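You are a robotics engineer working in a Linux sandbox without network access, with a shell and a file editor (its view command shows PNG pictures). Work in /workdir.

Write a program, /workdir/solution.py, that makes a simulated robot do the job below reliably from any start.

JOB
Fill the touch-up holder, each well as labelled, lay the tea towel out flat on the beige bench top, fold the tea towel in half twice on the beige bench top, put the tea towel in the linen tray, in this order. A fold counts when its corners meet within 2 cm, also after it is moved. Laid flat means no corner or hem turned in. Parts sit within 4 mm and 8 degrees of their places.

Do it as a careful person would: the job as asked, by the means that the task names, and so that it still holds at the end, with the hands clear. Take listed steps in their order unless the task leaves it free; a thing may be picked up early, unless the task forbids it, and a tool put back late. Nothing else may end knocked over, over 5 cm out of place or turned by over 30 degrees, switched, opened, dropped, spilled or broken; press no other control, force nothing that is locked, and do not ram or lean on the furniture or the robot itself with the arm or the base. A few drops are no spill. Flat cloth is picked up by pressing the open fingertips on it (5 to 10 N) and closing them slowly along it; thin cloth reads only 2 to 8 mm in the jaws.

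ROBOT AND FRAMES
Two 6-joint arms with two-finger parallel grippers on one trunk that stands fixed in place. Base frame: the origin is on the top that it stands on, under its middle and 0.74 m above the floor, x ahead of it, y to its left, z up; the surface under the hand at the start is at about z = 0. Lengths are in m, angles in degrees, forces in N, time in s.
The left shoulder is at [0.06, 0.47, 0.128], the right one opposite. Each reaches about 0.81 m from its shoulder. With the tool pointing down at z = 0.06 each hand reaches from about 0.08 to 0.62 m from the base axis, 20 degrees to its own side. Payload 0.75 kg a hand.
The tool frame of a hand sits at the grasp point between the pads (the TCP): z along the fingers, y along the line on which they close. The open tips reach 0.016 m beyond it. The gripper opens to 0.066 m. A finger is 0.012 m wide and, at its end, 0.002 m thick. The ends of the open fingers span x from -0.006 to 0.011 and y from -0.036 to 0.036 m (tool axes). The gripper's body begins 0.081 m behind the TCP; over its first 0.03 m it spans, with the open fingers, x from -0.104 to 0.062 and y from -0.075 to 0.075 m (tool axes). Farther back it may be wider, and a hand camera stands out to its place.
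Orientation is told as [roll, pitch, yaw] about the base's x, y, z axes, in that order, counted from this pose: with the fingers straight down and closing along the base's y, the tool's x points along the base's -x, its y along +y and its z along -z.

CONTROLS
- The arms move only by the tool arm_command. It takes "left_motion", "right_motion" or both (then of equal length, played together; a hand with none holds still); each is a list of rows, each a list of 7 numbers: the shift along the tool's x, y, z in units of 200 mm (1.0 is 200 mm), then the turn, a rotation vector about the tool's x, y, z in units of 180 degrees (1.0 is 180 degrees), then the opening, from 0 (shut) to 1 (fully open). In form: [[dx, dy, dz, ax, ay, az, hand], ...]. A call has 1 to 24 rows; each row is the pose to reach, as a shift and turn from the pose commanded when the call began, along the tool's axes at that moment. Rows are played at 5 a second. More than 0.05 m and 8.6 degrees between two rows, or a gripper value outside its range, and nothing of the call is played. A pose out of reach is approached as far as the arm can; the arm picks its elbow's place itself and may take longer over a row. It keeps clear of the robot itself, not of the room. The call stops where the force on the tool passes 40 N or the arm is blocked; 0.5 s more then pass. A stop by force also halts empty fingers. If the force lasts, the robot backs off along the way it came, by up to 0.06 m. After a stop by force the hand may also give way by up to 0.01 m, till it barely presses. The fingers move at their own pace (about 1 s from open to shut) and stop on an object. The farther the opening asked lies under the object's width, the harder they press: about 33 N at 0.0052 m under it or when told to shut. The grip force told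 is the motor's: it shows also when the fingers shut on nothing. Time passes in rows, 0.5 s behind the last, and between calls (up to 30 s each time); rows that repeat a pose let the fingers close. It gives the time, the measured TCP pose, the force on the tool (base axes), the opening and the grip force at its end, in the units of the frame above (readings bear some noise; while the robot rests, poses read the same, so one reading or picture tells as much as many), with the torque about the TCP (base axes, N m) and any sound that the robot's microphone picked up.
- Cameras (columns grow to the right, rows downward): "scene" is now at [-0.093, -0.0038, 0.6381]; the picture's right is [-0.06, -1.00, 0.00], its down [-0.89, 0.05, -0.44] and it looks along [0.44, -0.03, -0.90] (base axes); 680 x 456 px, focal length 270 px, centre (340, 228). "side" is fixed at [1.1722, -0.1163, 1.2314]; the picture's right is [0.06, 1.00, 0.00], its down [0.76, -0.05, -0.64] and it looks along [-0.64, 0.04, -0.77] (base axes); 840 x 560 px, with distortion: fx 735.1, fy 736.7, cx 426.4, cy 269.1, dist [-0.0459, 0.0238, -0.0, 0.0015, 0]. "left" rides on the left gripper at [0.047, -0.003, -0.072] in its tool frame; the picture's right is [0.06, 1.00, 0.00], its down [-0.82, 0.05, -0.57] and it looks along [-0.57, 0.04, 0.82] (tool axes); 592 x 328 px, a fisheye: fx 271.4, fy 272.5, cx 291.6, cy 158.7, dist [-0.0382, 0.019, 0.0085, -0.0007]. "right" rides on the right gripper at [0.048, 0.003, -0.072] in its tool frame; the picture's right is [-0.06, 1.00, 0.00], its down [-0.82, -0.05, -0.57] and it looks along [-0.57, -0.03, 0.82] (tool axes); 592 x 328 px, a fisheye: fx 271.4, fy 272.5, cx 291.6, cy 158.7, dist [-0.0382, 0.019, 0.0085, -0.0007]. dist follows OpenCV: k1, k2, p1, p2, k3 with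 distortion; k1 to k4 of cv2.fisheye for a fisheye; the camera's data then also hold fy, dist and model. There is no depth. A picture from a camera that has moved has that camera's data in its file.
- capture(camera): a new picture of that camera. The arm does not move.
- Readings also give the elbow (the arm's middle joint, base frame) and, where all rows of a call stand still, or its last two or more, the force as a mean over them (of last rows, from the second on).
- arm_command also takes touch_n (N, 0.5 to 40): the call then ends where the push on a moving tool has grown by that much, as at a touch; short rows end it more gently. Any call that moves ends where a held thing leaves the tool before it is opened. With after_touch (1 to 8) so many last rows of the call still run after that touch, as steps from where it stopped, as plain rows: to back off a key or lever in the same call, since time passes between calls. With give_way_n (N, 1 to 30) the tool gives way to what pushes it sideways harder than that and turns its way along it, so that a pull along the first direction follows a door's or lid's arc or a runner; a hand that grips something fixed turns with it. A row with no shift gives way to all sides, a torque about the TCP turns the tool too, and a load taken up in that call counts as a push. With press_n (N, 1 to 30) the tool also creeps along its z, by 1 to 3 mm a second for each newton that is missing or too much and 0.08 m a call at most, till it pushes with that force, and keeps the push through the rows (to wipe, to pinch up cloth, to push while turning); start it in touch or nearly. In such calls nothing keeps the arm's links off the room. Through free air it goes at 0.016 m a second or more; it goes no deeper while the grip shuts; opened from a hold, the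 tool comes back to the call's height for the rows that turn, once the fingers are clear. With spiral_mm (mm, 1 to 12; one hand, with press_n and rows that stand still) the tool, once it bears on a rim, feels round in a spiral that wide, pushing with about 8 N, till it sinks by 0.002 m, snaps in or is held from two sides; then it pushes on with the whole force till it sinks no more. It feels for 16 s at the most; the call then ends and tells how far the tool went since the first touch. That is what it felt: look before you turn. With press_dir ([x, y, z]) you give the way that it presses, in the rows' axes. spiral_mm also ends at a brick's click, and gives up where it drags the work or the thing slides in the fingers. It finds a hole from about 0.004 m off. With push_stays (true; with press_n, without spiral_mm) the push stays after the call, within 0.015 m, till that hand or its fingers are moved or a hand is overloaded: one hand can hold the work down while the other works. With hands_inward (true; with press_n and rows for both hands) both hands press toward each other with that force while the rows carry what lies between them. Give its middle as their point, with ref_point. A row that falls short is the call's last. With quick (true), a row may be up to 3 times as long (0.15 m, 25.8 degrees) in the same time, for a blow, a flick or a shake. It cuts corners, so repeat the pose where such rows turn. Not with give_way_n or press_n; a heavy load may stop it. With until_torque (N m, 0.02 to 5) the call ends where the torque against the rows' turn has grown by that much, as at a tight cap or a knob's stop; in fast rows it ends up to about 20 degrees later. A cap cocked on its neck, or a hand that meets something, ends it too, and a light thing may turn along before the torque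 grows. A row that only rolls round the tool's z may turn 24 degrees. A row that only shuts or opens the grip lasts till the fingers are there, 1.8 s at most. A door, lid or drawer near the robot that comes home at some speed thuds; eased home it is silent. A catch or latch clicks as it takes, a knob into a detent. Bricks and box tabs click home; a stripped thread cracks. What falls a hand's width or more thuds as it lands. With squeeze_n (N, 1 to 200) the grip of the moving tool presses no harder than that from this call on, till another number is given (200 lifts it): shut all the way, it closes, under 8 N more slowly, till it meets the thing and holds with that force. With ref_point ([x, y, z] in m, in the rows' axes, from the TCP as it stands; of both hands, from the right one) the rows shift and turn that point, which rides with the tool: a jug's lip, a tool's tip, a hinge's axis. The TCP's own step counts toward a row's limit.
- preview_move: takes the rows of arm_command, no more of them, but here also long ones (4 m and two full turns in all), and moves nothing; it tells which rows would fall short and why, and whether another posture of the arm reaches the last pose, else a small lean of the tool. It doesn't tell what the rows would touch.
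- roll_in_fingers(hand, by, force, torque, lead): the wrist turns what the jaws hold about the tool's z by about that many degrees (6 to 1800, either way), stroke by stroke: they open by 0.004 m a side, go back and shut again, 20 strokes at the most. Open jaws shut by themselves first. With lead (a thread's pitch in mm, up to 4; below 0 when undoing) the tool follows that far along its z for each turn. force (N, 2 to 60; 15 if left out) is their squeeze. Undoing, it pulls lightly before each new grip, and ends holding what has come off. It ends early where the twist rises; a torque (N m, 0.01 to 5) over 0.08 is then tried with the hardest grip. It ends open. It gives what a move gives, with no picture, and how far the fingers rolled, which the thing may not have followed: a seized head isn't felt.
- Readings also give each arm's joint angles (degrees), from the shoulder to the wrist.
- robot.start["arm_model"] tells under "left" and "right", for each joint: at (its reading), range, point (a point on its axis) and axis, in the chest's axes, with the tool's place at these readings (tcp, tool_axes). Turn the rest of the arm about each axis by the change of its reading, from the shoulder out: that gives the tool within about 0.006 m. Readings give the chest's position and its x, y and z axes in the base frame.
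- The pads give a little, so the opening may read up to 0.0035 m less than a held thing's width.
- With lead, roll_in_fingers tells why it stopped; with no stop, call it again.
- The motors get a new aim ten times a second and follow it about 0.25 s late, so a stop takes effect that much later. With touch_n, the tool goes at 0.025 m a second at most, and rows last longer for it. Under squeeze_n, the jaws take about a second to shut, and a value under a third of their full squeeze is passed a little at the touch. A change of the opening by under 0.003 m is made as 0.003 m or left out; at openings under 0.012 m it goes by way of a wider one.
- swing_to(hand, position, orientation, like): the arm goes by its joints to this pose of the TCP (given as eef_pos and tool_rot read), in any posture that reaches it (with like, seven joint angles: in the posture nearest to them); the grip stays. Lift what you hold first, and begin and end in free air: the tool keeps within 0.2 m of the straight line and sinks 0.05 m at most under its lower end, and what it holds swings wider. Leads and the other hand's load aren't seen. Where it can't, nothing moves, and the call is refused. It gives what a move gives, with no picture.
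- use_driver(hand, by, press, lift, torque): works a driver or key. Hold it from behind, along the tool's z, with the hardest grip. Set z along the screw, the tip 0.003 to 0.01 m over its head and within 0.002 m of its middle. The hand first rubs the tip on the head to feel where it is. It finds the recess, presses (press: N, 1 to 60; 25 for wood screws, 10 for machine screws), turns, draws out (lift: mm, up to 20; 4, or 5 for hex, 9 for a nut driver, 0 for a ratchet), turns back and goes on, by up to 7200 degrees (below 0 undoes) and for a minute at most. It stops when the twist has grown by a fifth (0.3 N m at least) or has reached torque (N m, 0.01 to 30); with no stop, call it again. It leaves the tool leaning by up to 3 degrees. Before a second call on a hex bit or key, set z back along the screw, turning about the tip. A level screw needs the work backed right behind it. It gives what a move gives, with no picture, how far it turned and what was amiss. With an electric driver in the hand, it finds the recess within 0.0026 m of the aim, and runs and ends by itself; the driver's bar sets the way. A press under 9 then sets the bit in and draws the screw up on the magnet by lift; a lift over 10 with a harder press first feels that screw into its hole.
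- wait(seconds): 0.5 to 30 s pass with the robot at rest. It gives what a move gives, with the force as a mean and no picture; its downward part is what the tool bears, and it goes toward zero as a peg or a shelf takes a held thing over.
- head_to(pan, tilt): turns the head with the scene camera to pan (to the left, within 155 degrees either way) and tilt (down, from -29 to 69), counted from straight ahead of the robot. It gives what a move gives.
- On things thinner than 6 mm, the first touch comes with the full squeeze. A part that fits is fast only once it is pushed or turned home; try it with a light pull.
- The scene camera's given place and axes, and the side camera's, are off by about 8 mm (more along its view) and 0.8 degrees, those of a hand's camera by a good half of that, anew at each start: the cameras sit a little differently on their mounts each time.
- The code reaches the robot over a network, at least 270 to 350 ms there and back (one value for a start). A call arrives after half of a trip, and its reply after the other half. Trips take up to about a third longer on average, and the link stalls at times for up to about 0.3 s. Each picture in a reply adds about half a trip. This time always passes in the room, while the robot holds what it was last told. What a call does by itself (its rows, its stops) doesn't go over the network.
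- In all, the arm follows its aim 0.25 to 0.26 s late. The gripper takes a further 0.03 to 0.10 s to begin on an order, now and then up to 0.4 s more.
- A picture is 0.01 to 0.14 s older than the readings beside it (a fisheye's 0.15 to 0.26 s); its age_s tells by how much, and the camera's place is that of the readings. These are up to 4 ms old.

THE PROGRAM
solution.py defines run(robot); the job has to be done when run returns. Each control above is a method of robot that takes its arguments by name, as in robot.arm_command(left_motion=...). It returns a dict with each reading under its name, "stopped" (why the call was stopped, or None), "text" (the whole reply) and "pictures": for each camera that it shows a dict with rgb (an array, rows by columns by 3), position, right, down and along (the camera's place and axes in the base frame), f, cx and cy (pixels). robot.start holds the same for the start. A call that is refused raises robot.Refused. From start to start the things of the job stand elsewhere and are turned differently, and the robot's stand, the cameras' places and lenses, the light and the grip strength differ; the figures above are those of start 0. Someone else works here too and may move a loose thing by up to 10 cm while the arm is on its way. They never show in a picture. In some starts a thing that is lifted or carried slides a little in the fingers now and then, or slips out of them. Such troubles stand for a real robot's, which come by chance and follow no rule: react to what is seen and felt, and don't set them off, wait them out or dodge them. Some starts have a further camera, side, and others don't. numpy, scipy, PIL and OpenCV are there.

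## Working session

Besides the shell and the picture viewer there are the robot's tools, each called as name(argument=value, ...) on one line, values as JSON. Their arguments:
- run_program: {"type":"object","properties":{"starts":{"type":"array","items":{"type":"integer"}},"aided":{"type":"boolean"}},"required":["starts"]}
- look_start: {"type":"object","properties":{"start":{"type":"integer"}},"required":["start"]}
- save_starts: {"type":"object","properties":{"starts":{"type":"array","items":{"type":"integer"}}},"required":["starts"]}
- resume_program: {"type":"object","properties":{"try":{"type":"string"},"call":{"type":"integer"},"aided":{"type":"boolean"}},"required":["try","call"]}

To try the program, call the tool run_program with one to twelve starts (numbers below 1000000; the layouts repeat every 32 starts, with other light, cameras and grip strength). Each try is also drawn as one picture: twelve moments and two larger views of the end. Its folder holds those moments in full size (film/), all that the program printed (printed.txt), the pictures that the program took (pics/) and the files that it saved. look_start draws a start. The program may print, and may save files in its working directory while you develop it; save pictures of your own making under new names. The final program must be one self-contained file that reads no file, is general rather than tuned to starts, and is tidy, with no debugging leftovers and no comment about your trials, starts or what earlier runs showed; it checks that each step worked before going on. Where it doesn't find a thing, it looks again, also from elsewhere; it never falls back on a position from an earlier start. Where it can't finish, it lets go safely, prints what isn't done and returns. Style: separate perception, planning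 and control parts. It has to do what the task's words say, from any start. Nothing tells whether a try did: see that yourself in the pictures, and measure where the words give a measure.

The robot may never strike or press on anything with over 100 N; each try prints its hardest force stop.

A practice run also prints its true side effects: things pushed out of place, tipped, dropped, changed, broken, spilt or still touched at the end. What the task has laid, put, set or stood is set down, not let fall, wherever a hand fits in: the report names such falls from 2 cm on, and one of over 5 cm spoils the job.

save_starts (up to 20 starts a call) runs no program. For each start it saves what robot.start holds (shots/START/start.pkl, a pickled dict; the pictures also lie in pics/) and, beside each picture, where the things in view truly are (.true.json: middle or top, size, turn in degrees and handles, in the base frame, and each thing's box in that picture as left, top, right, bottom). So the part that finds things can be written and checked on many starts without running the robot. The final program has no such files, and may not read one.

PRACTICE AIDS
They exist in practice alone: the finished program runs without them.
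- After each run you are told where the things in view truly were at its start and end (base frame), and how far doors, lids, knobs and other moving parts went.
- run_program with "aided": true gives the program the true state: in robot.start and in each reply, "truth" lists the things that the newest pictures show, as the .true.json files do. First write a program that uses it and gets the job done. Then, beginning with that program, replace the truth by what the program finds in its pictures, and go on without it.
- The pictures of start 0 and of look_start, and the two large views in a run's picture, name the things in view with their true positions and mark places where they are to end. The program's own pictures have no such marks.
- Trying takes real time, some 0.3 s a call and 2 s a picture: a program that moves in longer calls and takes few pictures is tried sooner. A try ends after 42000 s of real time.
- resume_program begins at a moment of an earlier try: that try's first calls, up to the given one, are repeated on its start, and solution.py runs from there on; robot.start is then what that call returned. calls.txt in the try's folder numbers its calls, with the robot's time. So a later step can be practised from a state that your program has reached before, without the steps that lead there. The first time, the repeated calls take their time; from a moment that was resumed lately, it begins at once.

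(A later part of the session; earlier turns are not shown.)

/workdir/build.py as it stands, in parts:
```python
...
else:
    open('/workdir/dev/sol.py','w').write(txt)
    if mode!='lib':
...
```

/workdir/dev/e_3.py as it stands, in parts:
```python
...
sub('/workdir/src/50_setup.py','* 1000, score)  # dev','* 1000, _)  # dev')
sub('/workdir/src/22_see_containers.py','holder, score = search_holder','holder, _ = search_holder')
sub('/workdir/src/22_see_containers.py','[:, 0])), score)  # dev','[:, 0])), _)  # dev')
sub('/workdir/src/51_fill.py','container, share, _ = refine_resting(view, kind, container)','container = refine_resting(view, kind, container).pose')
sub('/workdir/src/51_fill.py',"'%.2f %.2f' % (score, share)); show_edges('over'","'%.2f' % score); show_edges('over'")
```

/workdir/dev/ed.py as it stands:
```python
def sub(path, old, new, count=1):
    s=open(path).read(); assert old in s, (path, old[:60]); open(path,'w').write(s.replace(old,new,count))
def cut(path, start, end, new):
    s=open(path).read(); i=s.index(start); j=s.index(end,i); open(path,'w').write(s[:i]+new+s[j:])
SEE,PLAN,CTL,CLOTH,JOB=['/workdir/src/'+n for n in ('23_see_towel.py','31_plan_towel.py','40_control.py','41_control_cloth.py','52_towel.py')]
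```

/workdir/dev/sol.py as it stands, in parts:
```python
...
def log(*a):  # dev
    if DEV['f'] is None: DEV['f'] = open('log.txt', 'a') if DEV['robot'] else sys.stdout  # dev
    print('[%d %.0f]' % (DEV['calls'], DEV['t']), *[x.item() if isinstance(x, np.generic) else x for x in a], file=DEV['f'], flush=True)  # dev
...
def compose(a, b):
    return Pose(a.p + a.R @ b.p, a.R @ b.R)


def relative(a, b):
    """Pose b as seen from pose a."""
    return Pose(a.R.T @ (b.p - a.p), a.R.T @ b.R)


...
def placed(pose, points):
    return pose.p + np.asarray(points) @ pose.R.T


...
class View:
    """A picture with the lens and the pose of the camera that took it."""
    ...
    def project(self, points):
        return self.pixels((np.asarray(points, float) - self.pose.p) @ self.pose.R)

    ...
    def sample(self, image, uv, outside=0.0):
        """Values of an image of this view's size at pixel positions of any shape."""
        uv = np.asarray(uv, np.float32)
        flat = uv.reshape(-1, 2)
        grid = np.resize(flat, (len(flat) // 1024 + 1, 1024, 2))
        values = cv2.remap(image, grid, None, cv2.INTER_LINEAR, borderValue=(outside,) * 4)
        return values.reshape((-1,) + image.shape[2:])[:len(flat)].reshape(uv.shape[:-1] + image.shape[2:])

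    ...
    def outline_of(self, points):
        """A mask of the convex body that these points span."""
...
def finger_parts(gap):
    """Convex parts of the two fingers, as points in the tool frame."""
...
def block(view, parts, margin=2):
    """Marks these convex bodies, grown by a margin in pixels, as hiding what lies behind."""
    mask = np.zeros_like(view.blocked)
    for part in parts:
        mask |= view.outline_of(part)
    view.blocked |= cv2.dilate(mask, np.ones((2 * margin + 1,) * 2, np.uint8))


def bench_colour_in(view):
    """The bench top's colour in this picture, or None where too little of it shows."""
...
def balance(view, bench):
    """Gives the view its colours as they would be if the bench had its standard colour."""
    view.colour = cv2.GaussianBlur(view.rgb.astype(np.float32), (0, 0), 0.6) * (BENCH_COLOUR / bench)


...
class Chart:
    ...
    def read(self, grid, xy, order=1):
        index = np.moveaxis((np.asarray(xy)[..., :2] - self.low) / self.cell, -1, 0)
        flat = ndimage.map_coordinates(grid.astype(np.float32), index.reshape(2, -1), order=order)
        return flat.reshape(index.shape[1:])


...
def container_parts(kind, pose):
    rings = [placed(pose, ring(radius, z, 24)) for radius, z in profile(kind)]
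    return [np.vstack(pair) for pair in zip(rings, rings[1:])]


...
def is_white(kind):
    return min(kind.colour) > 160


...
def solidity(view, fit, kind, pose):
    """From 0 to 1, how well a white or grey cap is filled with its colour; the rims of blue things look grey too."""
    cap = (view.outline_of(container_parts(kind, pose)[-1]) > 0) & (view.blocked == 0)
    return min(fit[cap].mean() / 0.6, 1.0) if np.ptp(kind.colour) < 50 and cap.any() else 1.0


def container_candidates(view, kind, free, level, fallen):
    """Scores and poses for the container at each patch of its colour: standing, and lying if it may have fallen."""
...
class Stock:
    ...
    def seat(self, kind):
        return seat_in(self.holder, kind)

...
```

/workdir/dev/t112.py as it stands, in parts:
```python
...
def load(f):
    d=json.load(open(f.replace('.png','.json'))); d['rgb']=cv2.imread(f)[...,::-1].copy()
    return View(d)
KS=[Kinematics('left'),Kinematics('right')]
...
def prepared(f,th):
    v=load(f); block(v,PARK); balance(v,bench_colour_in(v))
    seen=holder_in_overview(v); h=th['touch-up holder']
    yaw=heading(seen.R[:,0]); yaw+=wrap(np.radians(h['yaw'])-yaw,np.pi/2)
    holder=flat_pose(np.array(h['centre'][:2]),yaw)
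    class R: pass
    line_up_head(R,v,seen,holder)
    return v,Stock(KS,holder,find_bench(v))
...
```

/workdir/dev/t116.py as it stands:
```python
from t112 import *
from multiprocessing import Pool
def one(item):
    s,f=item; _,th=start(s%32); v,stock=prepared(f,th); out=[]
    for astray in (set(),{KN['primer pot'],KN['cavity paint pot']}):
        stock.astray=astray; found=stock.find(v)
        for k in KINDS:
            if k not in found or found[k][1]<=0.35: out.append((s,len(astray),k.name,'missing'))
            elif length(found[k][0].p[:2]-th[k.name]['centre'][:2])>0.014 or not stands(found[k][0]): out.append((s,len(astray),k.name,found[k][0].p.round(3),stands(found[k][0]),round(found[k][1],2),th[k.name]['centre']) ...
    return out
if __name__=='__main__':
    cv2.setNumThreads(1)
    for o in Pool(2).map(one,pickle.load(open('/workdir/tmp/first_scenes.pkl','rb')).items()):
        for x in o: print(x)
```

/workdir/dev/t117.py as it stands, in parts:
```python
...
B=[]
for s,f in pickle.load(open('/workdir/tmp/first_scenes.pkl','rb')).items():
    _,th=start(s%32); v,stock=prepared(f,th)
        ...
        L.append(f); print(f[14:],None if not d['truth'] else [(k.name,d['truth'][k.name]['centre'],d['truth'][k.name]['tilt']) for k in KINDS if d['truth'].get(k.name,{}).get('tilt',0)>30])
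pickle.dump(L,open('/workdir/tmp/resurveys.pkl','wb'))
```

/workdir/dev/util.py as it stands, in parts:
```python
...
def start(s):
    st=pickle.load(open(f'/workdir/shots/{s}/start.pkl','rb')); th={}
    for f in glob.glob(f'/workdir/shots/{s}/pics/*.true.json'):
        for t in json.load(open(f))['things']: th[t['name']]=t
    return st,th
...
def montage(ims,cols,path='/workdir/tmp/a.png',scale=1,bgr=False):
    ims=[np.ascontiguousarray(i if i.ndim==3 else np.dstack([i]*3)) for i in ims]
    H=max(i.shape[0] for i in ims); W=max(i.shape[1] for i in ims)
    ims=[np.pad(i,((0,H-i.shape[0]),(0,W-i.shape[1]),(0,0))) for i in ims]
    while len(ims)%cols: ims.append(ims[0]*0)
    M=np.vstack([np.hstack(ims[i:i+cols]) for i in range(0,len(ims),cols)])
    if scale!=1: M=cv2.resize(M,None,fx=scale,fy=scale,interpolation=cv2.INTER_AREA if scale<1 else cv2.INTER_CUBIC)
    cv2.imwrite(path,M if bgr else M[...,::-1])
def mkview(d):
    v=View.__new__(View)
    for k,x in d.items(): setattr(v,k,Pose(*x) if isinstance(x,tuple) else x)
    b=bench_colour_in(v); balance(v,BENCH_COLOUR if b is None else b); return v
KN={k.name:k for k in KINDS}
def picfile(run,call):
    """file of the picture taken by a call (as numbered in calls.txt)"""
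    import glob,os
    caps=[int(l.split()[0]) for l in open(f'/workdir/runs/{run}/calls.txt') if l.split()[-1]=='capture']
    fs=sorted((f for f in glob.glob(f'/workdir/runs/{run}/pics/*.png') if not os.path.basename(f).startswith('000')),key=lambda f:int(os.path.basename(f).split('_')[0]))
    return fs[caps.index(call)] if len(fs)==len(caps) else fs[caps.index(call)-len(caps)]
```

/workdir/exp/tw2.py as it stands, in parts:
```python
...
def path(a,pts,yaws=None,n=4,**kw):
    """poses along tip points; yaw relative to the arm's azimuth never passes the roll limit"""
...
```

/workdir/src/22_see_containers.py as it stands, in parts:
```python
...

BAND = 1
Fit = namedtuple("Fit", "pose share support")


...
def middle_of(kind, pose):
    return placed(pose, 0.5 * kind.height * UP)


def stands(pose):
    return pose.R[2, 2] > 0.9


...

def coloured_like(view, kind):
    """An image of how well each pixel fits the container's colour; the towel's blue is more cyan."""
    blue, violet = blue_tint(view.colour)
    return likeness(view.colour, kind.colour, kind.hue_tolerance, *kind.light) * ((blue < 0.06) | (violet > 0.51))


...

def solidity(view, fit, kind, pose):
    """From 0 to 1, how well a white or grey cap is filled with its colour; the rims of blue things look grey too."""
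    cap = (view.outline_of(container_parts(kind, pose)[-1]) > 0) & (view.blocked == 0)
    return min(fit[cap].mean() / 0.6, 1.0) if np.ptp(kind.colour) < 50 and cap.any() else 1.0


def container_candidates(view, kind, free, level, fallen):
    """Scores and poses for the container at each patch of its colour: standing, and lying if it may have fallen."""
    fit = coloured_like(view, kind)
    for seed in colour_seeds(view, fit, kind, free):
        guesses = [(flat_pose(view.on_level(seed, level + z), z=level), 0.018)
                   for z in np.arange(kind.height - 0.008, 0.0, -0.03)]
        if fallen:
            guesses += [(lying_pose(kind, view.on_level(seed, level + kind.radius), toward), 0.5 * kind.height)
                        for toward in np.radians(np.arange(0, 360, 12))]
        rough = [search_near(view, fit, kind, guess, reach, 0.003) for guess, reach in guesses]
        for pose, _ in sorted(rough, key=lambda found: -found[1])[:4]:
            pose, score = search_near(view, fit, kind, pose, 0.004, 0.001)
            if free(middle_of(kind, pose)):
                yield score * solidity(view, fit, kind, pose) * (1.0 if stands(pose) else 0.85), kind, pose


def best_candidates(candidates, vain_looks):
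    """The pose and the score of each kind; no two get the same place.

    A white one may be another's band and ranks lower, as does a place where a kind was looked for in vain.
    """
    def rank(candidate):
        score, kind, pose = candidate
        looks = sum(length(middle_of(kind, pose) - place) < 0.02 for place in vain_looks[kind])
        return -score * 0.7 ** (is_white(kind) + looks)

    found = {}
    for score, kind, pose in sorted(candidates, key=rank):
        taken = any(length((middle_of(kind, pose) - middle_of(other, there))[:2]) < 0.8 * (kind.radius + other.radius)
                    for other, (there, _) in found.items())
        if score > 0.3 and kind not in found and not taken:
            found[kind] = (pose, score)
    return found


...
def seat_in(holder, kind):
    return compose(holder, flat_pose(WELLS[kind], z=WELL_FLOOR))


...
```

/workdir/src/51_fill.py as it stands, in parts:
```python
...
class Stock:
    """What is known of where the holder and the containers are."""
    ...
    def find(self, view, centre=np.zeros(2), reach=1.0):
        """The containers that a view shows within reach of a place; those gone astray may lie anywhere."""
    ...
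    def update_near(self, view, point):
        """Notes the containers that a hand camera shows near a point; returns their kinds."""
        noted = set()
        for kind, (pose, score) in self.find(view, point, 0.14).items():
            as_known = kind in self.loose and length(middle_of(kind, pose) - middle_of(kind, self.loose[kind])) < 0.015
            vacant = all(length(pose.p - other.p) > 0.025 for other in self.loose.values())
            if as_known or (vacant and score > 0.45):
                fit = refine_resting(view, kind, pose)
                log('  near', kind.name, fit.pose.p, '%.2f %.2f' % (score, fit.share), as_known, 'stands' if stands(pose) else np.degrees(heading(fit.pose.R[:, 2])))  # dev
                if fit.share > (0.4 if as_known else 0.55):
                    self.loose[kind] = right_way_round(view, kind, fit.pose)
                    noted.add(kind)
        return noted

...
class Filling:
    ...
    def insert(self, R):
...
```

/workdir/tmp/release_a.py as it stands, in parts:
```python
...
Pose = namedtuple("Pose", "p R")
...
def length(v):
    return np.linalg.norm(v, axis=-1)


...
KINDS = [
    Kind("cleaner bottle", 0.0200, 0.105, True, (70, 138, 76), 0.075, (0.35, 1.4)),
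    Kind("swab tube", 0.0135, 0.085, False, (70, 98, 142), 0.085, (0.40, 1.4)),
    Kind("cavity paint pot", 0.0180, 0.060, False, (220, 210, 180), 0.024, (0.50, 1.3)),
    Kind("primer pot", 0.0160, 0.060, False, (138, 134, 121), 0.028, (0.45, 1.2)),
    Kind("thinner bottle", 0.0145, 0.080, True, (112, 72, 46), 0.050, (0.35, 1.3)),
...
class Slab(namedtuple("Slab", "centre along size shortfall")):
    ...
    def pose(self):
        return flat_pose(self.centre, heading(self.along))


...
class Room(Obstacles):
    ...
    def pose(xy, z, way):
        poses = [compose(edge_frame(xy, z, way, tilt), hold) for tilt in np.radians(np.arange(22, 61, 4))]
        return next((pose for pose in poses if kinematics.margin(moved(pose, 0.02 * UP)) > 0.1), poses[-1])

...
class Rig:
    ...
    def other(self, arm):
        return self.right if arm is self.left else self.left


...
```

```bash
cd /workdir && cat > /tmp/e.py <<'EOF'
import sys; sys.path.insert(0,'/workdir/dev')
from ed import *
C='/workdir/src/22_see_containers.py'; F='/workdir/src/51_fill.py'
sub(C,'''def coloured_like(view, kind):''','''def is_colourless(kind):
    return np.ptp(kind.colour) < 50


def coloured_like(view, kind):''')
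sub(C,'if np.ptp(kind.colour) < 50 and cap.any()','if is_colourless(kind) and cap.any()')
sub(C,'''    fit = coloured_like(view, kind)
    for seed in''','''    fit = coloured_like(view, kind)
    if level > 0 and is_colourless(kind):
        fit = fit * (view.colour.mean(axis=-1) > BRIGHTER_THAN_HOLDER)
    for seed in''')
sub(C,'BAND = 1\n','BAND = 1\nBRIGHTER_THAN_HOLDER = 80\n')
sub(F,'''vacant = all(length(pose.p - other.p) > 0.025 for other in self.loose.values())''','''vacant = all(length(pose.p - there.p) > 0.025 for other, there in self.loose.items() if other != kind)''')
EOF
python3 /tmp/e.py && python3 build.py lib && cp tmp/release_a.py dev/old_a.py && cat > dev/t118.py <<'EOF'
from t112 import *
import old_a
from multiprocessing import Pool
def verdict(found,k,t):
    if k not in found: return 'none'
    p,s=found[k]; d=length(middle_of(k,p)[:2]-t['centre'][:2])
    return '%s %.2f'%('ok' if d<0.014 and stands(p)==(t['tilt']<30) else 'BAD(%.0f,%s)'%(d*1000,'up' if stands(p) else 'lying'),s)
def one(f):
    d=pickle.load(open(f,'rb')); T=d['truth']
    if not T or 'primer pot' not in T: return []
    holder=Pose(*d['holder']); out=[]
    seated={k for k in KINDS if length(seat_in(holder,k).p[:2]-T[k.name]['centre'][:2])<0.008 and T[k.name]['tilt']<20}
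    pale={KN['primer pot'],KN['cavity paint pot']}-seated
    if not pale: return []
    R=[]
    for M in (old_a,sol):
        st=M.Stock(KS,holder,d['bench']); st.seated=set(seated); st.astray=set(pale); R.append(st.find(mkview(d['view'])))
    return [(f[14:-11],k.name,T[k.name]['tilt'],verdict(R[0],k,T[k.name]),verdict(R[1],k,T[k.name])) for k in pale]
if __name__=='__main__':
    cv2.setNumThreads(1)
    for o in Pool(2).map(one,pickle.load(open('/workdir/tmp/resurveys.pkl','rb'))):
        for x in o:
            if x[2]>30 or 'ok' not in x[3] or 'ok' not in x[4]: print(x)
EOF
cd dev && time OMP_NUM_THREADS=1 python3 t118.py && time OMP_NUM_THREADS=1 python3 t116.py
```

```text
built lib 3354 lines
('016_start3/d0174', 'primer pot', 0, 'BAD(64,lying) 0.56', 'BAD(24,up) 0.49')
('073_start8/d0117', 'primer pot', 0, 'BAD(371,up) 0.52', 'BAD(371,up) 0.52')
('073_start8/d0117', 'cavity paint pot', 0, 'BAD(425,up) 0.39', 'none')
('082_start41/d0123', 'cavity paint pot', 80, 'ok 0.59', 'ok 0.59')
('082_start41/d0231', 'cavity paint pot', 80, 'ok 0.60', 'ok 0.60')
('082_start41/d0235', 'cavity paint pot', 80, 'ok 0.60', 'ok 0.60')
('082_start41/d0239', 'cavity paint pot', 80, 'ok 0.60', 'ok 0.60')
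('082_start41/d0243', 'cavity paint pot', 80, 'ok 0.60', 'ok 0.60')
('082_start41/d0247', 'cavity paint pot', 80, 'ok 0.60', 'ok 0.60')
('083_start41/d0014', 'cavity paint pot', 80, 'ok 0.59', 'ok 0.59')
('083_start41/d0039', 'cavity paint pot', 90, 'ok 0.57', 'ok 0.57')
('083_start41/d0080', 'cavity paint pot', 90, 'ok 0.57', 'ok 0.57')
('083_start41/d0117', 'cavity paint pot', 90, 'ok 0.57', 'ok 0.57')
('083_start41/d0207', 'cavity paint pot', 90, 'ok 0.70', 'ok 0.70')
('083_start41/d0229', 'cavity paint pot', 180, 'BAD(6,up) 0.63', 'BAD(6,up) 0.63')
('084_start54/d0094', 'primer pot', 0, 'BAD(290,lying) 0.58', 'ok 0.51')
('088_start32/d0110', 'primer pot', 0, 'BAD(189,lying) 0.55', 'ok 0.51')
('088_start38/d0091', 'primer pot', 0, 'BAD(44,lying) 0.61', 'BAD(44,lying) 0.61')
('089_start42/d0130', 'cavity paint pot', 0, 'BAD(11,lying) 0.43', 'none')
('089_start50/d0108', 'primer pot', 0, 'BAD(221,up) 0.54', 'BAD(42,lying) 0.41')
('089_start50/d0112', 'primer pot', 0, 'BAD(221,up) 0.52', 'ok 0.52')
('099_start63/d0127', 'primer pot', 90, 'BAD(318,lying) 0.49', 'ok 0.43')
('099_start63/d0133', 'primer pot', 90, 'BAD(239,lying) 0.49', 'ok 0.46')
('099_start63/d0140', 'primer pot', 90, 'BAD(239,lying) 0.49', 'ok 0.47')
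('099_start63/d0216', 'primer pot', 90, 'BAD(261,lying) 0.48', 'ok 0.42')
('099_start63/d0235', 'primer pot', 90, 'BAD(261,lying) 0.48', 'ok 0.46')
('099_start63/d0281', 'primer pot', 90, 'ok 0.44', 'ok 0.44')
('099_start63/d0285', 'primer pot', 90, 'ok 0.46', 'ok 0.46')
('099_start63/d0287', 'primer pot', 90, 'ok 0.45', 'ok 0.45')
('099_start63/d0291', 'primer pot', 90, 'ok 0.46', 'ok 0.46')
('099_start63/d0295', 'primer pot', 90, 'ok 0.45', 'ok 0.45')
('099_start63/d0299', 'primer pot', 90, 'ok 0.45', 'ok 0.45')
('099_start63/d0303', 'primer pot', 90, 'ok 0.45', 'ok 0.45')
('099_start63/d0305', 'primer pot', 90, 'ok 0.44', 'ok 0.44')
('099_start63/d0309', 'primer pot', 90, 'ok 0.46', 'ok 0.46')
('099_start63/d0313', 'primer pot', 90, 'ok 0.45', 'ok 0.45')
('099_start63/d0317', 'primer pot', 90, 'ok 0.44', 'ok 0.44')
('099_start63/d0321', 'primer pot', 90, 'ok 0.45', 'ok 0.45')
('099_start75/d0143', 'cavity paint pot', 90, 'ok 0.59', 'ok 0.59')
('099_start75/d0151', 'cavity paint pot', 90, 'ok 0.58', 'ok 0.58')
('099_start75/d0231', 'cavity paint pot', 90, 'ok 0.60', 'ok 0.60')
('099_start75/d0243', 'cavity paint pot', 90, 'ok 0.58', 'ok 0.58')
('099_start75/d0251', 'cavity paint pot', 90, 'ok 0.58', 'ok 0.58')
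('099_start75/d0259', 'cavity paint pot', 90, 'ok 0.59', 'ok 0.59')
('099_start75/d0277', 'cavity paint pot', 90, 'ok 0.60', 'ok 0.60')
('099_start75/d0296', 'cavity paint pot', 90, 'ok 0.61', 'ok 0.61')
('099_start75/d0298', 'cavity paint pot', 90, 'ok 0.61', 'ok 0.61')
('099_start75/d0336', 'cavity paint pot', 90, 'BAD(2,up) 0.85', 'BAD(2,up) 0.85')
('099_start76/d0102', 'cavity paint pot', 90, 'ok 0.66', 'ok 0.66')
('099_start76/d0204', 'cavity paint pot', 90, 'ok 0.69', 'ok 0.69')
('099_start76/d0223', 'cavity paint pot', 0, 'BAD(64,lying) 0.44', 'BAD(160,lying) 0.37')
('099_start76/d0242', 'cavity paint pot', 0, 'BAD(63,lying) 0.43', 'BAD(63,lying) 0.32')
('099_start77/d0083', 'primer pot', 0, 'BAD(294,lying) 0.54', 'ok 0.52')
('099_start77/d0104', 'primer pot', 0, 'BAD(301,lying) 0.56', 'ok 0.52')
('099_start77/d0143', 'primer pot', 90, 'BAD(328,lying) 0.54', 'BAD(33,lying) 0.49')
('099_start77/d0147', 'primer pot', 90, 'BAD(241,lying) 0.53', 'BAD(32,lying) 0.50')
('099_start77/d0286', 'primer pot', 90, 'BAD(33,lying) 0.46', 'BAD(33,lying) 0.46')
('099_start77/d0300', 'primer pot', 90, 'BAD(33,lying) 0.46', 'BAD(33,lying) 0.46')
('099_start77/d0302', 'primer pot', 90, 'BAD(33,lying) 0.48', 'BAD(33,lying) 0.48')
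('099_start77/d0314', 'primer pot', 90, 'BAD(33,lying) 0.49', 'BAD(33,lying) 0.49')
('099_start77/d0326', 'primer pot', 90, 'BAD(32,lying) 0.49', 'BAD(32,lying) 0.51')
('099_start77/d0338', 'primer pot', 90, 'BAD(34,lying) 0.47', 'BAD(34,lying) 0.48')
('099_start77/d0342', 'primer pot', 90, 'BAD(34,lying) 0.48', 'BAD(34,lying) 0.48')
('099_start77/d0344', 'primer pot', 90, 'BAD(33,lying) 0.47', 'BAD(33,lying) 0.47')
('099_start77/d0348', 'primer pot', 90, 'BAD(33,lying) 0.48', 'BAD(33,lying) 0.48')
('099_start77/d0360', 'primer pot', 90, 'BAD(33,lying) 0.46', 'BAD(33,lying) 0.46')
('099_start77/d0374', 'primer pot', 90, 'ok 0.43', 'BAD(30,lying) 0.43')
('099_start77/d0378', 'primer pot', 90, 'BAD(33,lying) 0.46', 'BAD(33,lying) 0.46')
('099_start78/d0145', 'primer pot', 0, 'BAD(107,lying) 0.57', 'BAD(379,up) 0.49')
('099_start78/d0145', 'cavity paint pot', 90, 'ok 0.65', 'none')
('099_start78/d0185', 'primer pot', 0, 'BAD(109,lying) 0.56', 'BAD(20,lying) 0.42')
('099_start78/d0185', 'cavity paint pot', 90, 'BAD(16,up) 0.69', 'BAD(16,up) 0.69')
('099_start78/d0243', 'primer pot', 0, 'BAD(37,up) 0.59', 'ok 0.46')
('099_start78/d0243', 'cavity paint pot', 90, 'BAD(17,up) 0.77', 'BAD(17,up) 0.77')
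('099_start78/d0264', 'primer pot', 0, 'BAD(39,up) 0.59', 'ok 0.43')
('099_start78/d0264', 'cavity paint pot', 90, 'BAD(15,up) 0.82', 'BAD(15,up) 0.82')
('099_start78/d0283', 'primer pot', 0, 'BAD(39,up) 0.59', 'ok 0.45')
('099_start78/d0283', 'cavity paint pot', 90, 'BAD(13,up) 0.85', 'BAD(13,up) 0.85')
('099_start78/d0304', 'primer pot', 0, 'BAD(39,up) 0.57', 'ok 0.44')
('099_start78/d0304', 'cavity paint pot', 90, 'BAD(14,up) 0.79', 'BAD(14,up) 0.79')
('099_start78/d0327', 'primer pot', 0, 'BAD(19,lying) 0.53', 'ok 0.41')
('099_start78/d0327', 'cavity paint pot', 90, 'BAD(13,up) 0.78', 'BAD(13,up) 0.78')
('099_start78/d0345', 'primer pot', 0, 'BAD(20,lying) 0.56', 'ok 0.35')
('099_start78/d0345', 'cavity paint pot', 90, 'BAD(14,up) 0.82', 'BAD(14,up) 0.82')
('099_start78/d0366', 'primer pot', 0, 'BAD(18,lying) 0.55', 'ok 0.35')
('099_start79/d0128', 'primer pot', 90, 'BAD(136,lying) 0.56', 'ok 0.49')
('099_start79/d0132', 'primer pot', 90, 'BAD(136,lying) 0.56', 'ok 0.50')
('099_start79/d0213', 'primer pot', 90, 'ok 0.55', 'ok 0.53')
('099_start79/d0232', 'primer pot', 90, 'ok 0.55', 'ok 0.53')
('099_start79/d0276', 'primer pot', 90, 'ok 0.48', 'ok 0.42')
('099_start79/d0295', 'primer pot', 0, 'BAD(51,lying) 0.45', 'BAD(51,lying) 0.45')
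('099_start79/d0326', 'primer pot', 0, 'BAD(52,lying) 0.46', 'BAD(52,lying) 0.46')
('099_start80/d0147', 'cavity paint pot', 90, 'ok 0.59', 'ok 0.59')
('099_start80/d0186', 'cavity paint pot', 90, 'ok 0.61', 'ok 0.61')
('099_start80/d0205', 'cavity paint pot', 90, 'ok 0.61', 'ok 0.61')
('099_start80/d0272', 'cavity paint pot', 90, 'ok 0.62', 'ok 0.62')
('099_start80/d0276', 'cavity paint pot', 90, 'ok 0.62', 'ok 0.62')
('099_start80/d0280', 'cavity paint pot', 90, 'ok 0.61', 'ok 0.61')
('099_start80/d0282', 'cavity paint pot', 90, 'ok 0.60', 'ok 0.60')
('099_start80/d0286', 'cavity paint pot', 90, 'ok 0.62', 'ok 0.62')
('099_start80/d0290', 'cavity paint pot', 90, 'ok 0.61', 'ok 0.61')
('099_start80/d0294', 'cavity paint pot', 90, 'ok 0.61', 'ok 0.61')
('099_start80/d0298', 'cavity paint pot', 90, 'ok 0.61', 'ok 0.61')
('099_start80/d0300', 'cavity paint pot', 90, 'ok 0.61', 'ok 0.61')
('099_start80/d0304', 'cavity paint pot', 90, 'ok 0.62', 'ok 0.62')
('099_start80/d0308', 'cavity paint pot', 90, 'ok 0.61', 'ok 0.61')
('099_start80/d0312', 'cavity paint pot', 90, 'ok 0.62', 'ok 0.62')
('099_start80/d0316', 'cavity paint pot', 90, 'ok 0.61', 'ok 0.61')
('101_start88/d0109', 'cavity paint pot', 0, 'BAD(17,lying) 0.52', 'BAD(17,lying) 0.50')
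(11, 2, 'cavity paint pot', array([0.364, 0.442, 0.018]), False, 0.44, [0.371, 0.443, 0.03])
(40, 2, 'primer pot', array([0.337, 0.451, 0.016]), False, 0.47, [0.285, 0.392, 0.03])
(43, 2, 'cavity paint pot', array([0.362, 0.443, 0.018]), False, 0.44, [0.371, 0.443, 0.03])
(42, 2, 'cavity paint pot', 'missing')
(75, 2, 'cavity paint pot', array([0.36 , 0.44 , 0.018]), False, 0.47, [0.371, 0.443, 0.03])
(85, 2, 'primer pot', array([0.384, 0.392, 0.016]), False, 0.53, [0.322, 0.346, 0.03])
(88, 2, 'cavity paint pot', array([0.284, 0.443, 0.018]), False, 0.44, [0.286, 0.458, 0.03])
(101, 2, 'cavity paint pot', 'missing')
(102, 2, 'primer pot', array([0.343, 0.181, 0.016]), False, 0.61, [0.274, 0.161, 0.03])
(104, 2, 'primer pot', 'missing')
(106, 2, 'cavity paint pot', array([0.272, 0.357, 0.018]), False, 0.4, [0.275, 0.372, 0.03])
(107, 2, 'cavity paint pot', array([0.407, 0.478, 0.018]), False, 0.52, [0.371, 0.443, 0.03])
(109, 2, 'primer pot', array([0.245, 0.402, 0.016]), False, 0.39, [0.228, 0.45, 0.03])
real	5m4.428s
user	9m38.789s
sys	0m2.066s

real	3m51.738s
user	7m30.343s
sys	0m2.247s
```

```bash
cd /workdir/dev && cat > t119.py <<'EOF'
from t112 import *
from multiprocessing import Pool
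PALE={KN['primer pot'],KN['cavity paint pot']}
def case(c):
    if isinstance(c,int):
        T=start(c%32)[1]; v,st=prepared(pickle.load(open('/workdir/tmp/first_scenes.pkl','rb'))[c],T)
    else:
        d=pickle.load(open(f'/workdir/runs/{c}_survey.pkl','rb')); T=d['truth']; v=mkview(d['view']); st=Stock(KS,Pose(*d['holder']),d['bench'])
        st.seated={k for k in KINDS if length(st.seat(k).p[:2]-T[k.name]['centre'][:2])<0.008 and T[k.name]['tilt']<20}
    st.astray=PALE-st.seated
    return v,st,T
def one(c):
    v,st,T=case(c); found=st.find(v)
    im=cv2.resize(np.clip(v.colour,0,255).astype(np.uint8),None,fx=2,fy=2,interpolation=cv2.INTER_CUBIC)
    for k in PALE&set(found):
        for part in container_parts(k,found[k][0])[::4]+[np.vstack(container_parts(k,found[k][0]))]:
            cv2.polylines(im,[cv2.convexHull((v.project(part)*2+.5).round().astype(np.int32))],True,(255,0,0) if is_white(k) else (0,255,255),1)
    u,w=(v.project(np.array([0.27,0.27,0]))*2).astype(int); im=im[max(w-170,0):w+190,u-240:u+240].copy()
    cv2.putText(im,str(c),(2,14),0,0.5,(255,0,0),1); return im
if __name__=='__main__':
    cv2.setNumThreads(1)
    montage(Pool(2).map(one,['016_start3/d0174','073_start8/d0117','088_start38/d0091','089_start50/d0108','099_start76/d0223','099_start77/d0143','099_start78/d0145','099_start78/d0185','099_start79/d0295','101_start88/d0109',40,85,102,109,104,42]),4)
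EOF
OMP_NUM_THREADS=1 python3 t119.py
```

```text
(no output)
```

View /workdir/tmp/a.png

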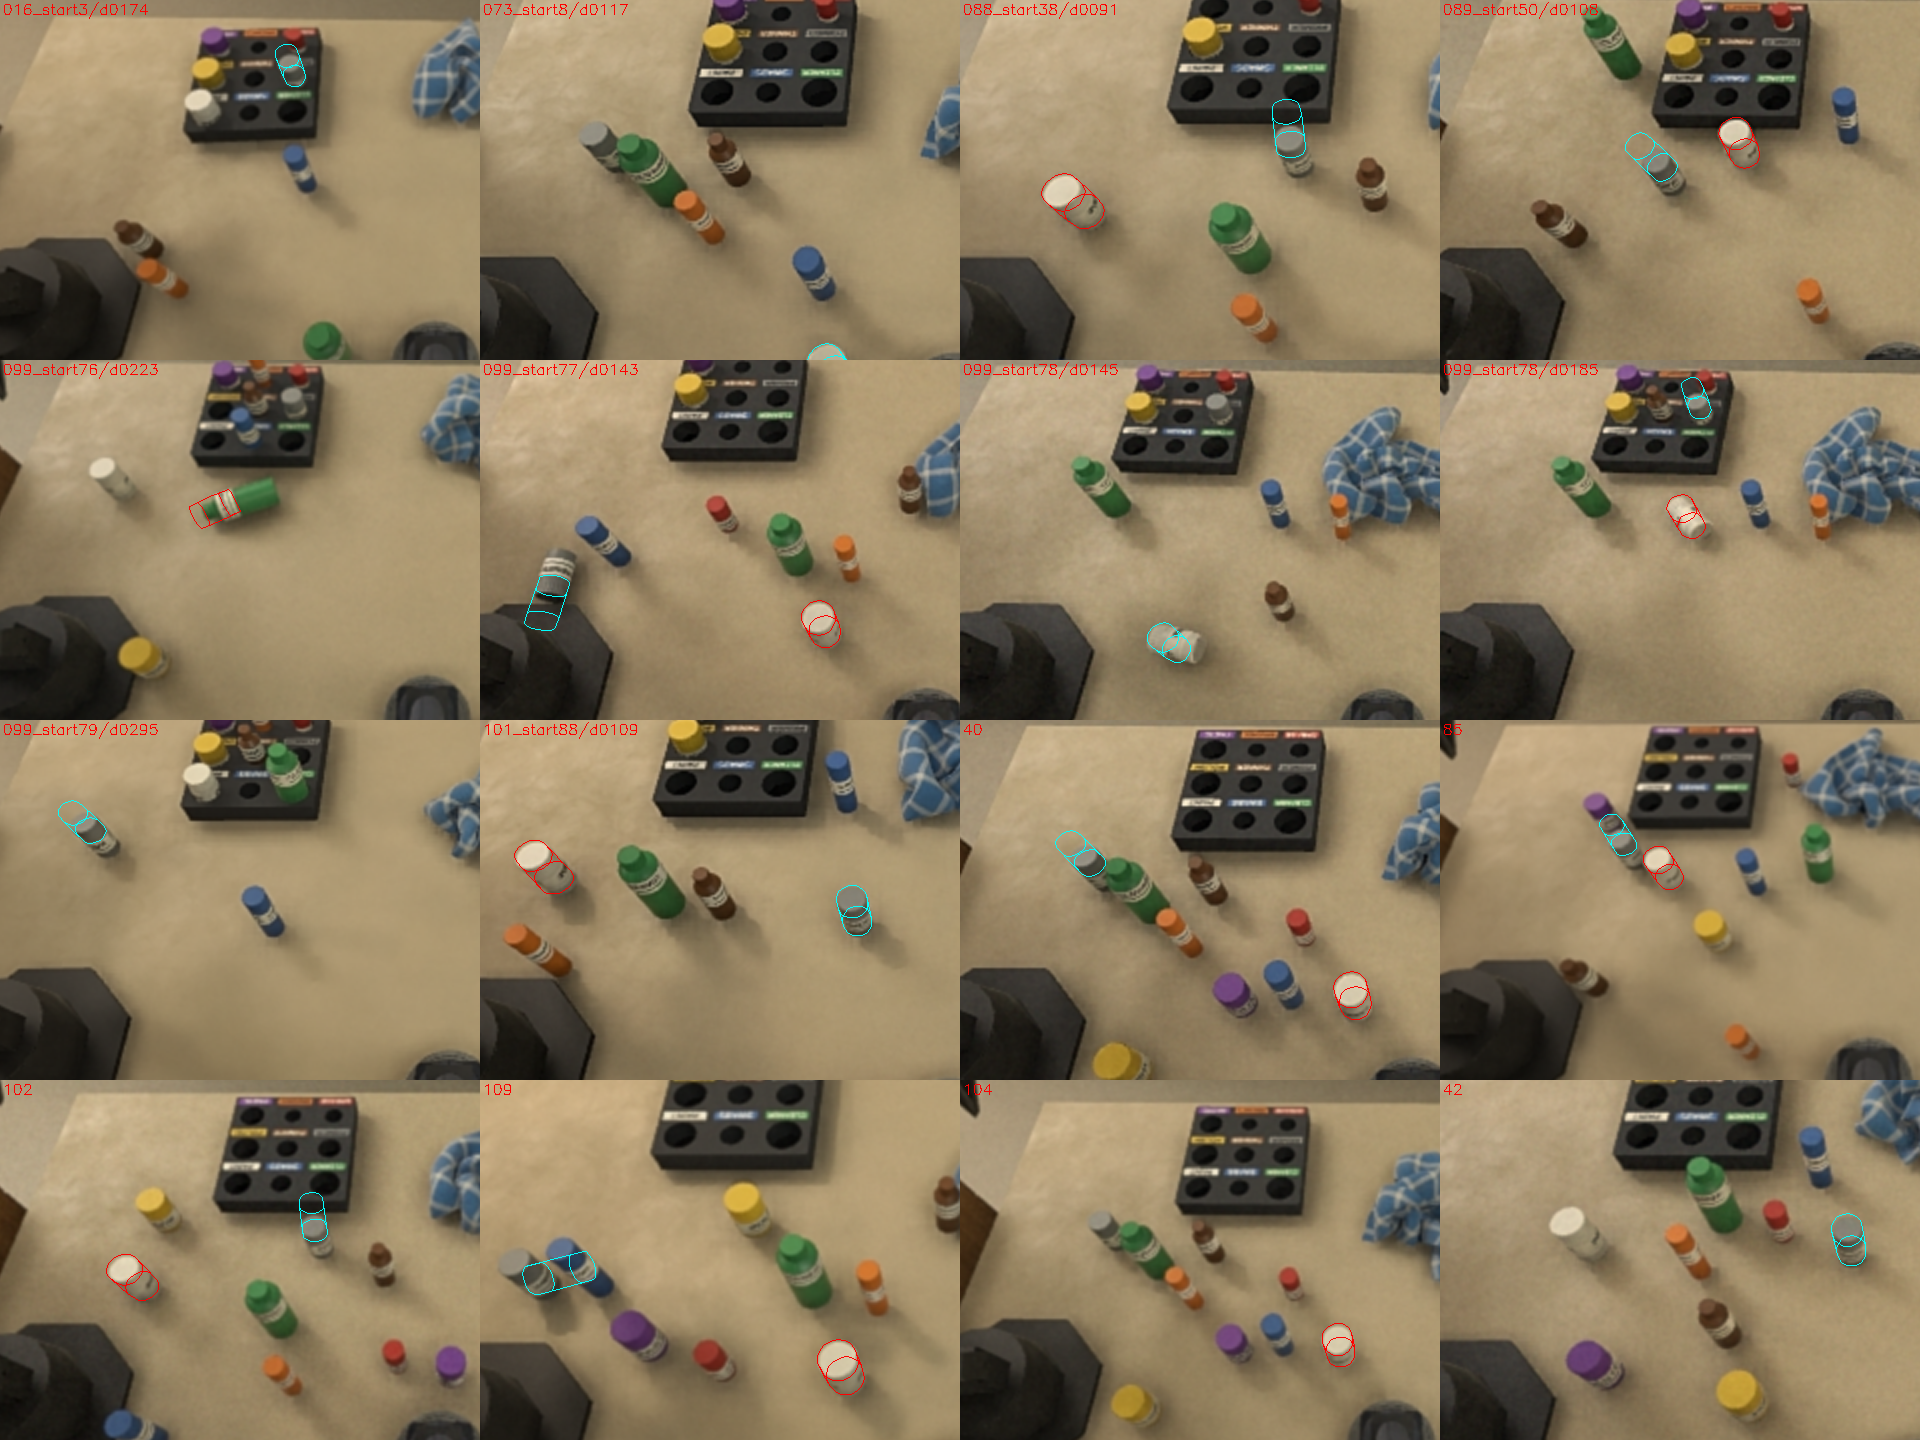

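```bash
cd /workdir/dev && cat > t120.py <<'EOF'
from t119 import *
v,st,T=case('073_start8/d0117')
for k in PALE:
    print(k.name,T[k.name]['centre'],v.sample(v.colour,v.project(np.array([T[k.name]['centre']])+[0,0,0.03])))
    for a,_,p in sorted(container_candidates(v,k,st.on_bench,0.0,False),key=lambda c:-c[0])[:4]: print('   ',round(a,2),p.p,solidity(v,coloured_like(v,k),k,p),v.sample(v.colour,v.project(p.p[None]+[0,0,0.06])))
montage([np.clip(v.colour,0,255).astype(np.uint8)],1,scale=1.5)
EOF
python3 t120.py; grep -n "TROUBLE\|survey primer\|survey cavity\|near primer\|near cavity" ../runs/073_start8/log.txt | head -20 | cut -c1-220
```

```text
primer pot [0.285, 0.392, 0.03] [[149.7153 146.1414 132.781 ]]
    0.52 [0.0379 0.1159 0.    ] 1.0 [[181.4586 172.4341 146.2052]]
    0.52 [0.0376 0.1161 0.    ] 1.0 [[181.2488 172.2312 145.9641]]
    0.5 [0.2853 0.395  0.    ] 1.0 [[149.6087 145.5709 132.4185]]
    0.47 [0.286  0.3949 0.    ] 1.0 [[149.629  145.5906 132.5551]]
cavity paint pot [0.036, 0.116, 0.03] [[181.0188 171.7448 145.8704]]
    0.74 [0.0369 0.1152 0.    ] 1.0 [[181.7096 172.5866 146.4861]]
    0.74 [0.0366 0.1152 0.    ] 1.0 [[181.6868 172.5304 146.4546]]
    0.24 [0.2822 0.3947 0.    ] 0.85749376 [[149.0978 145.3889 131.9197]]
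    0.14 [0.1352 0.1429 0.    ] 0.32692575 [[ 66.636   91.0319 127.3916]]
56:[43 72] survey cavity paint pot [0.1184 0.0624 0.    ] 0.74 stands
60:[43 72] survey primer pot [0.2853 0.395  0.    ] 0.49 stands
79:[67 114]   near cavity paint pot [0.1183 0.0632 0.    ] 0.90 0.78 True stands
99:[87 146]   near cavity paint pot [0.1187 0.0634 0.    ] 0.60 0.73 True stands
118:[112 187]   near cavity paint pot [0.1187 0.0644 0.    ] 0.91 0.77 True stands
121:[115 190] TROUBLE the cavity paint pot is not where it was {'name': 'cavity paint pot', 'centre': [0.036, 0.116, 0.03], 'size': [0.036, 0.036, 0.06], 'yaw': 90.0, 'tilt': 0, 'foot_top_z': [0.0, 0.06]}
125:[117 195] survey cavity paint pot [0.0369 0.1152 0.    ] 0.74 stands
129:[117 195] survey primer pot [0.2853 0.395  0.    ] 0.50 stands
130:[119 202]   near cavity paint pot [0.0378 0.1161 0.    ] 0.83 0.86 True stands
147:[141 239]   near primer pot [0.2881 0.3927 0.    ] 0.91 0.63 True stands
267:[367 654] TROUBLE no two opposite corners of the towel were found
338:[533 990] TROUBLE the towel's corner is not where it was
376:[631 1181] TROUBLE the towel's third corner does not show
420:[733 1378] TROUBLE the towel's third corner does not show
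```

View /workdir/tmp/a.png

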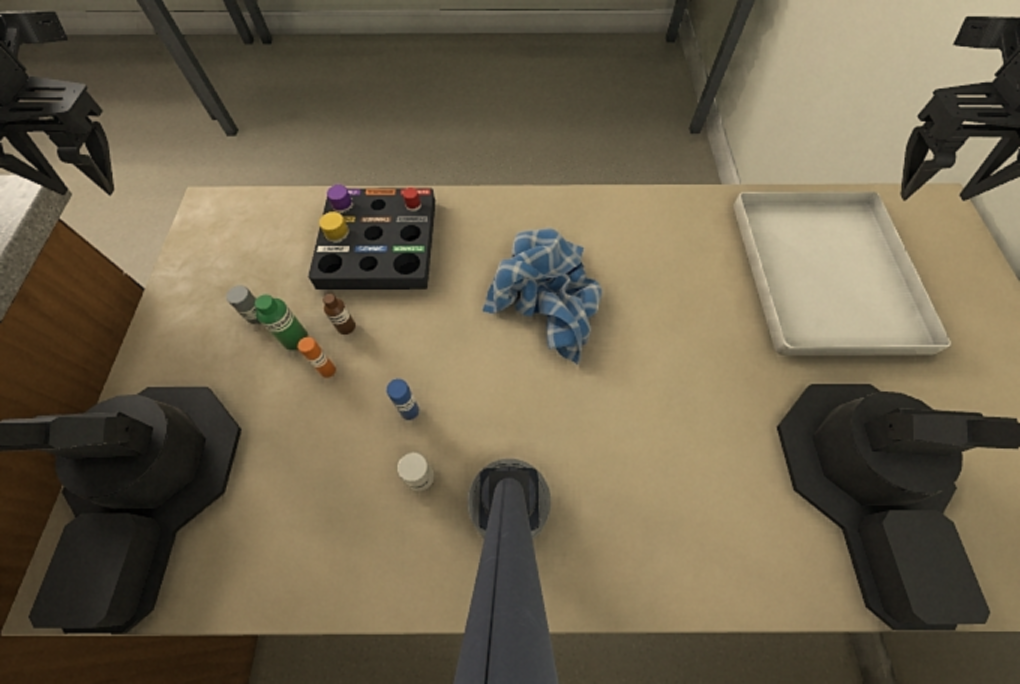

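```bash
cd /workdir && cat > /tmp/e.py <<'EOF'
import sys; sys.path.insert(0,'/workdir/dev')
from ed import *
C='/workdir/src/22_see_containers.py'
cut(C,'def solidity','def container_candidates','''def solidity(view, fit, kind, pose):
    """From 0 to 1, how well a white or grey container's ends show its colour; the rims of blue things look grey too."""
    foot, *_, cap = (view.outline_of(part) > 0 for part in container_parts(kind, pose))
    ends = (cap if stands(pose) else cap | foot) & (view.blocked == 0)
    return min(fit[ends].mean() / 0.6, 1.0) if is_colourless(kind) and ends.any() else 1.0


''')
EOF
python3 /tmp/e.py && python3 build.py lib && cat > dev/t121.py <<'EOF'
from t119 import *
import re
def items():
    seen={}
    for d in sorted(glob.glob('/workdir/runs/*_start*/log.txt')):
        run=d.split('/')[-2]; s=int(run.split('start')[1]); L=open(d).read().split('\n')
        if run[:3] in('099','100','083') or not any('sighting' in l for l in L[:12]): continue
        for k in PALE:
            for l in L:
                if 'TAKE '+k.name in l:
                    seen[s,k.name]=(run,int(l[1:].split()[0]),k.name,s); break
    return list(seen.values())
def one(it):
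    run,call,name,s=it; T=start(s%32)[1]; k=KN[name]; other=(PALE-{k}).pop()
    try: v=load(picfile(run,call))
    except Exception as e: return None
    block(v,[placed(compose(v.pose,MINV),p) for p in finger_parts(0.066)],12)
    b=bench_colour_in(v)
    if b is None: return None
    balance(v,b); t=np.array(T[name]['centre'][:2])
    free=lambda p: length(p[...,:2]-t)<0.04
    out=[]
    for kk in (k,other):
        c=max(container_candidates(v,kk,free,0.0,False),key=lambda c:c[0],default=None)
        out+= [0,0] if c is None else [c[0],solidity(v,coloured_like(v,kk),kk,c[2])]
    return (run,name,*out)
st=start(0)[0]; MINV=relative(View(st['pictures']['left']).given,Pose(np.array(st['left_eef_pos']),rpy(st['left_tool_rot'])))
if __name__=='__main__':
    cv2.setNumThreads(1)
    R=[r for r in Pool(2).map(one,items()) if r]
    for k in PALE:
        A=np.array([r[2:] for r in R if r[1]==k.name]); print(k.name,len(A),'score',np.percentile(A[:,0],[0,5,50]).round(2),'solidity',np.percentile(A[:,1],[0,5,50]).round(2),'other/own',np.sort(A[:,2]/np.maximum(A[:,0],.01))[-6:].round(2))
    print([ (r[0],r[1][:6],np.round(r[2:],2).tolist()) for r in R if r[3]<0.95 or r[2]<0.4])
    res=pickle.load(open('/workdir/tmp/cands.pkl','rb'))
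    for k in KINDS:
      for o in PALE-{k}:
        ratios=[]
        for s,cs in res.items():
            t=np.array(start(s%32)[1][k.name]['centre'][:2])
            sc=lambda n: max([c[1]*(min(c[2]/0.6,1) if is_colourless(KN[n]) else 1) for c in cs if c[0]==n and length(c[3][0][:2]-t)<0.028],default=0.01)
            ratios.append(sc(o.name)/sc(k.name))
        print('head:',o.name[:6],'on',k.name,np.sort(ratios)[-4:].round(2))
EOF
cd dev && time OMP_NUM_THREADS=1 python3 t121.py
```

```text
built lib 3355 lines
cavity paint pot 48 score [0.57 0.65 0.77] solidity [1. 1. 1.] other/own [0.12 0.13 0.15 0.16 0.38 0.67]
primer pot 48 score [0.63 0.68 0.82] solidity [1. 1. 1.] other/own [0.82 0.83 0.84 0.85 0.88 0.9 ]
[]
head: cavity on cleaner bottle [0.11 0.12 0.19 0.19]
head: primer on cleaner bottle [0.02 0.02 0.07 0.09]
head: cavity on swab tube [0.63 0.63 0.64 0.66]
head: primer on swab tube [0.69 0.73 0.75 0.76]
head: primer on cavity paint pot [0.38 0.74 0.78 0.79]
head: cavity on primer pot [0.94 0.95 0.98 0.98]
head: cavity on thinner bottle [0.02 0.02 0.03 0.05]
head: primer on thinner bottle [0.02 0.02 0.02 0.02]
head: cavity on polish jar [0.02 0.02 0.02 0.02]
head: primer on polish jar [0.02 0.02 0.02 0.02]
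head: cavity on grease pot [0.02 0.02 0.02 0.02]
head: primer on grease pot [0.02 0.02 0.02 0.02]
head: cavity on brush tube [0.02 0.02 0.02 0.02]
head: primer on brush tube [0.02 0.02 0.02 0.11]
head: cavity on sanding paste pot [0.05 0.05 0.06 0.07]
head: primer on sanding paste pot [0.08 0.09 0.1  0.12]
real	0m10.219s
user	0m15.920s
sys	0m1.436s
```

```bash
cd /workdir && cat > /tmp/e.py <<'EOF'
import sys; sys.path.insert(0,'/workdir/dev')
from ed import *
C='/workdir/src/22_see_containers.py'
sub(C,'''    A white one may be another's band and ranks lower, as does a place where a kind was looked for in vain.
''','''    A white or grey one may be another's band and ranks lower, as does a place where a kind was looked for in vain.
''')
sub(C,'''        return -score * 0.7 ** (is_white(kind) + looks)
''','''        return -score * (0.7 if is_white(kind) else 0.8 if is_colourless(kind) else 1.0) * 0.7 ** looks
''')
EOF
python3 /tmp/e.py && python3 build.py lib && python3 - <<'EOF'
import glob,re,numpy as np
S=[];J=[]
for f in sorted(glob.glob('/workdir/runs/*/log.txt')):
    if f.split('/')[-2][:3]<'082': continue
    L=open(f).read().split('\n'); prev=None
    for i,l in enumerate(L):
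        m=re.search(r'  tray \[\s*([-\d.]+)\s+([-\d.]+)\s+[-\d.]+\s*\] ([-\d.]+) ([-\d.]+)',l)
        if m:
            x,y,a,s=map(float,m.groups())
            kind='hand' if 'tray by hand' in L[i+1] else 'carry' if 'carry' in L[i-1] or 'scooped' in L[i-1] else 'head'
            S.append((kind,s,f.split('/')[-2],l[:12]))
            if kind!='hand':
                if prev is not None and np.hypot(x-prev[0],y-prev[1])>0.02: J.append((f.split('/')[-2],l[:12],kind,round(x-prev[0],3),round(y-prev[1],3),a,s))
                if kind=='head' and s>0.25: prev=(x,y)
for k in ('head','hand','carry'):
    a=[s[1] for s in S if s[0]==k]; print(k,len(a),np.percentile(a,[0,1,5,25,50,100]))
print(sorted([s for s in S if s[0]!='carry'],key=lambda s:s[1])[:12])
for j in J: print(j)
EOF
grep -h "tray by hand" runs/09[89]*/log.txt runs/101*/log.txt | cut -c1-120 | head -30
```

```text
built lib 3355 lines
head 784 [0.55 0.56 0.57 0.69 0.78 0.87]
hand 18 [0.46   0.4651 0.4855 0.5225 0.55   0.69  ]
carry 18 [0.14   0.1417 0.1485 0.17   0.185  0.78  ]
[('hand', 0.46, '088_start39', '[734 1296]  '), ('hand', 0.49, '084_start39', '[634 1155]  '), ('hand', 0.49, '101_start83', '[882 1541]  '), ('hand', 0.5, '101_start85', '[606 1063]  '), ('hand', 0.52, '089_start44', '[647 1157]  '), ('hand', 0.53, '082_start38', '[631 1089]  '), ('hand', 0.53, '082_start43', '[759 1339]  '), ('head', 0.55, '082_start37', '[363 626]   '), ('hand', 0.55, '088_start33', '[698 1280]  '), ('hand', 0.55, '088_start38', '[674 1189]  '), ('hand', 0.55, '089_start35', '[569 1039]  '), ('head', 0.56, '082_start37', '[414 741]   ')]
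('084_start39', '[644 1177]  ', 'carry', -0.246, -0.004, 1.0, 0.17)
('088_start33', '[708 1302]  ', 'carry', -0.236, 0.0, -1.0, 0.15)
('088_start37', '[542 968]   ', 'carry', 0.06, -0.168, -24.0, 0.23)
('088_start39', '[744 1317]  ', 'carry', -0.238, 0.002, 3.0, 0.17)
('101_start85', '[616 1083]  ', 'carry', 0.028, -0.102, -16.0, 0.17)
('101_start86', '[610 1129]  ', 'carry', 0.052, -0.15, -23.0, 0.21)
[882 1541]   tray by hand [ 4. -6.  0.] true [0.36, -0.515, 0.004] [ 0.37  -0.514  0.   ]
[606 1063]   tray by hand [ 6. -2.  0.] true [0.41, -0.465, 0.004] [ 0.416 -0.464  0.   ]
[600 1108]   tray by hand [6. 6. 0.] true [0.41, -0.465, 0.004] [ 0.412 -0.468  0.   ]
[785 1454]   tray by hand [-6.  6.  0.] true [0.41, -0.515, 0.004] [ 0.41  -0.508  0.   ]
[734 1297]   tray by hand [-2.  6.  0.] true [0.36, -0.465, 0.004] [ 0.362 -0.462  0.   ]
```

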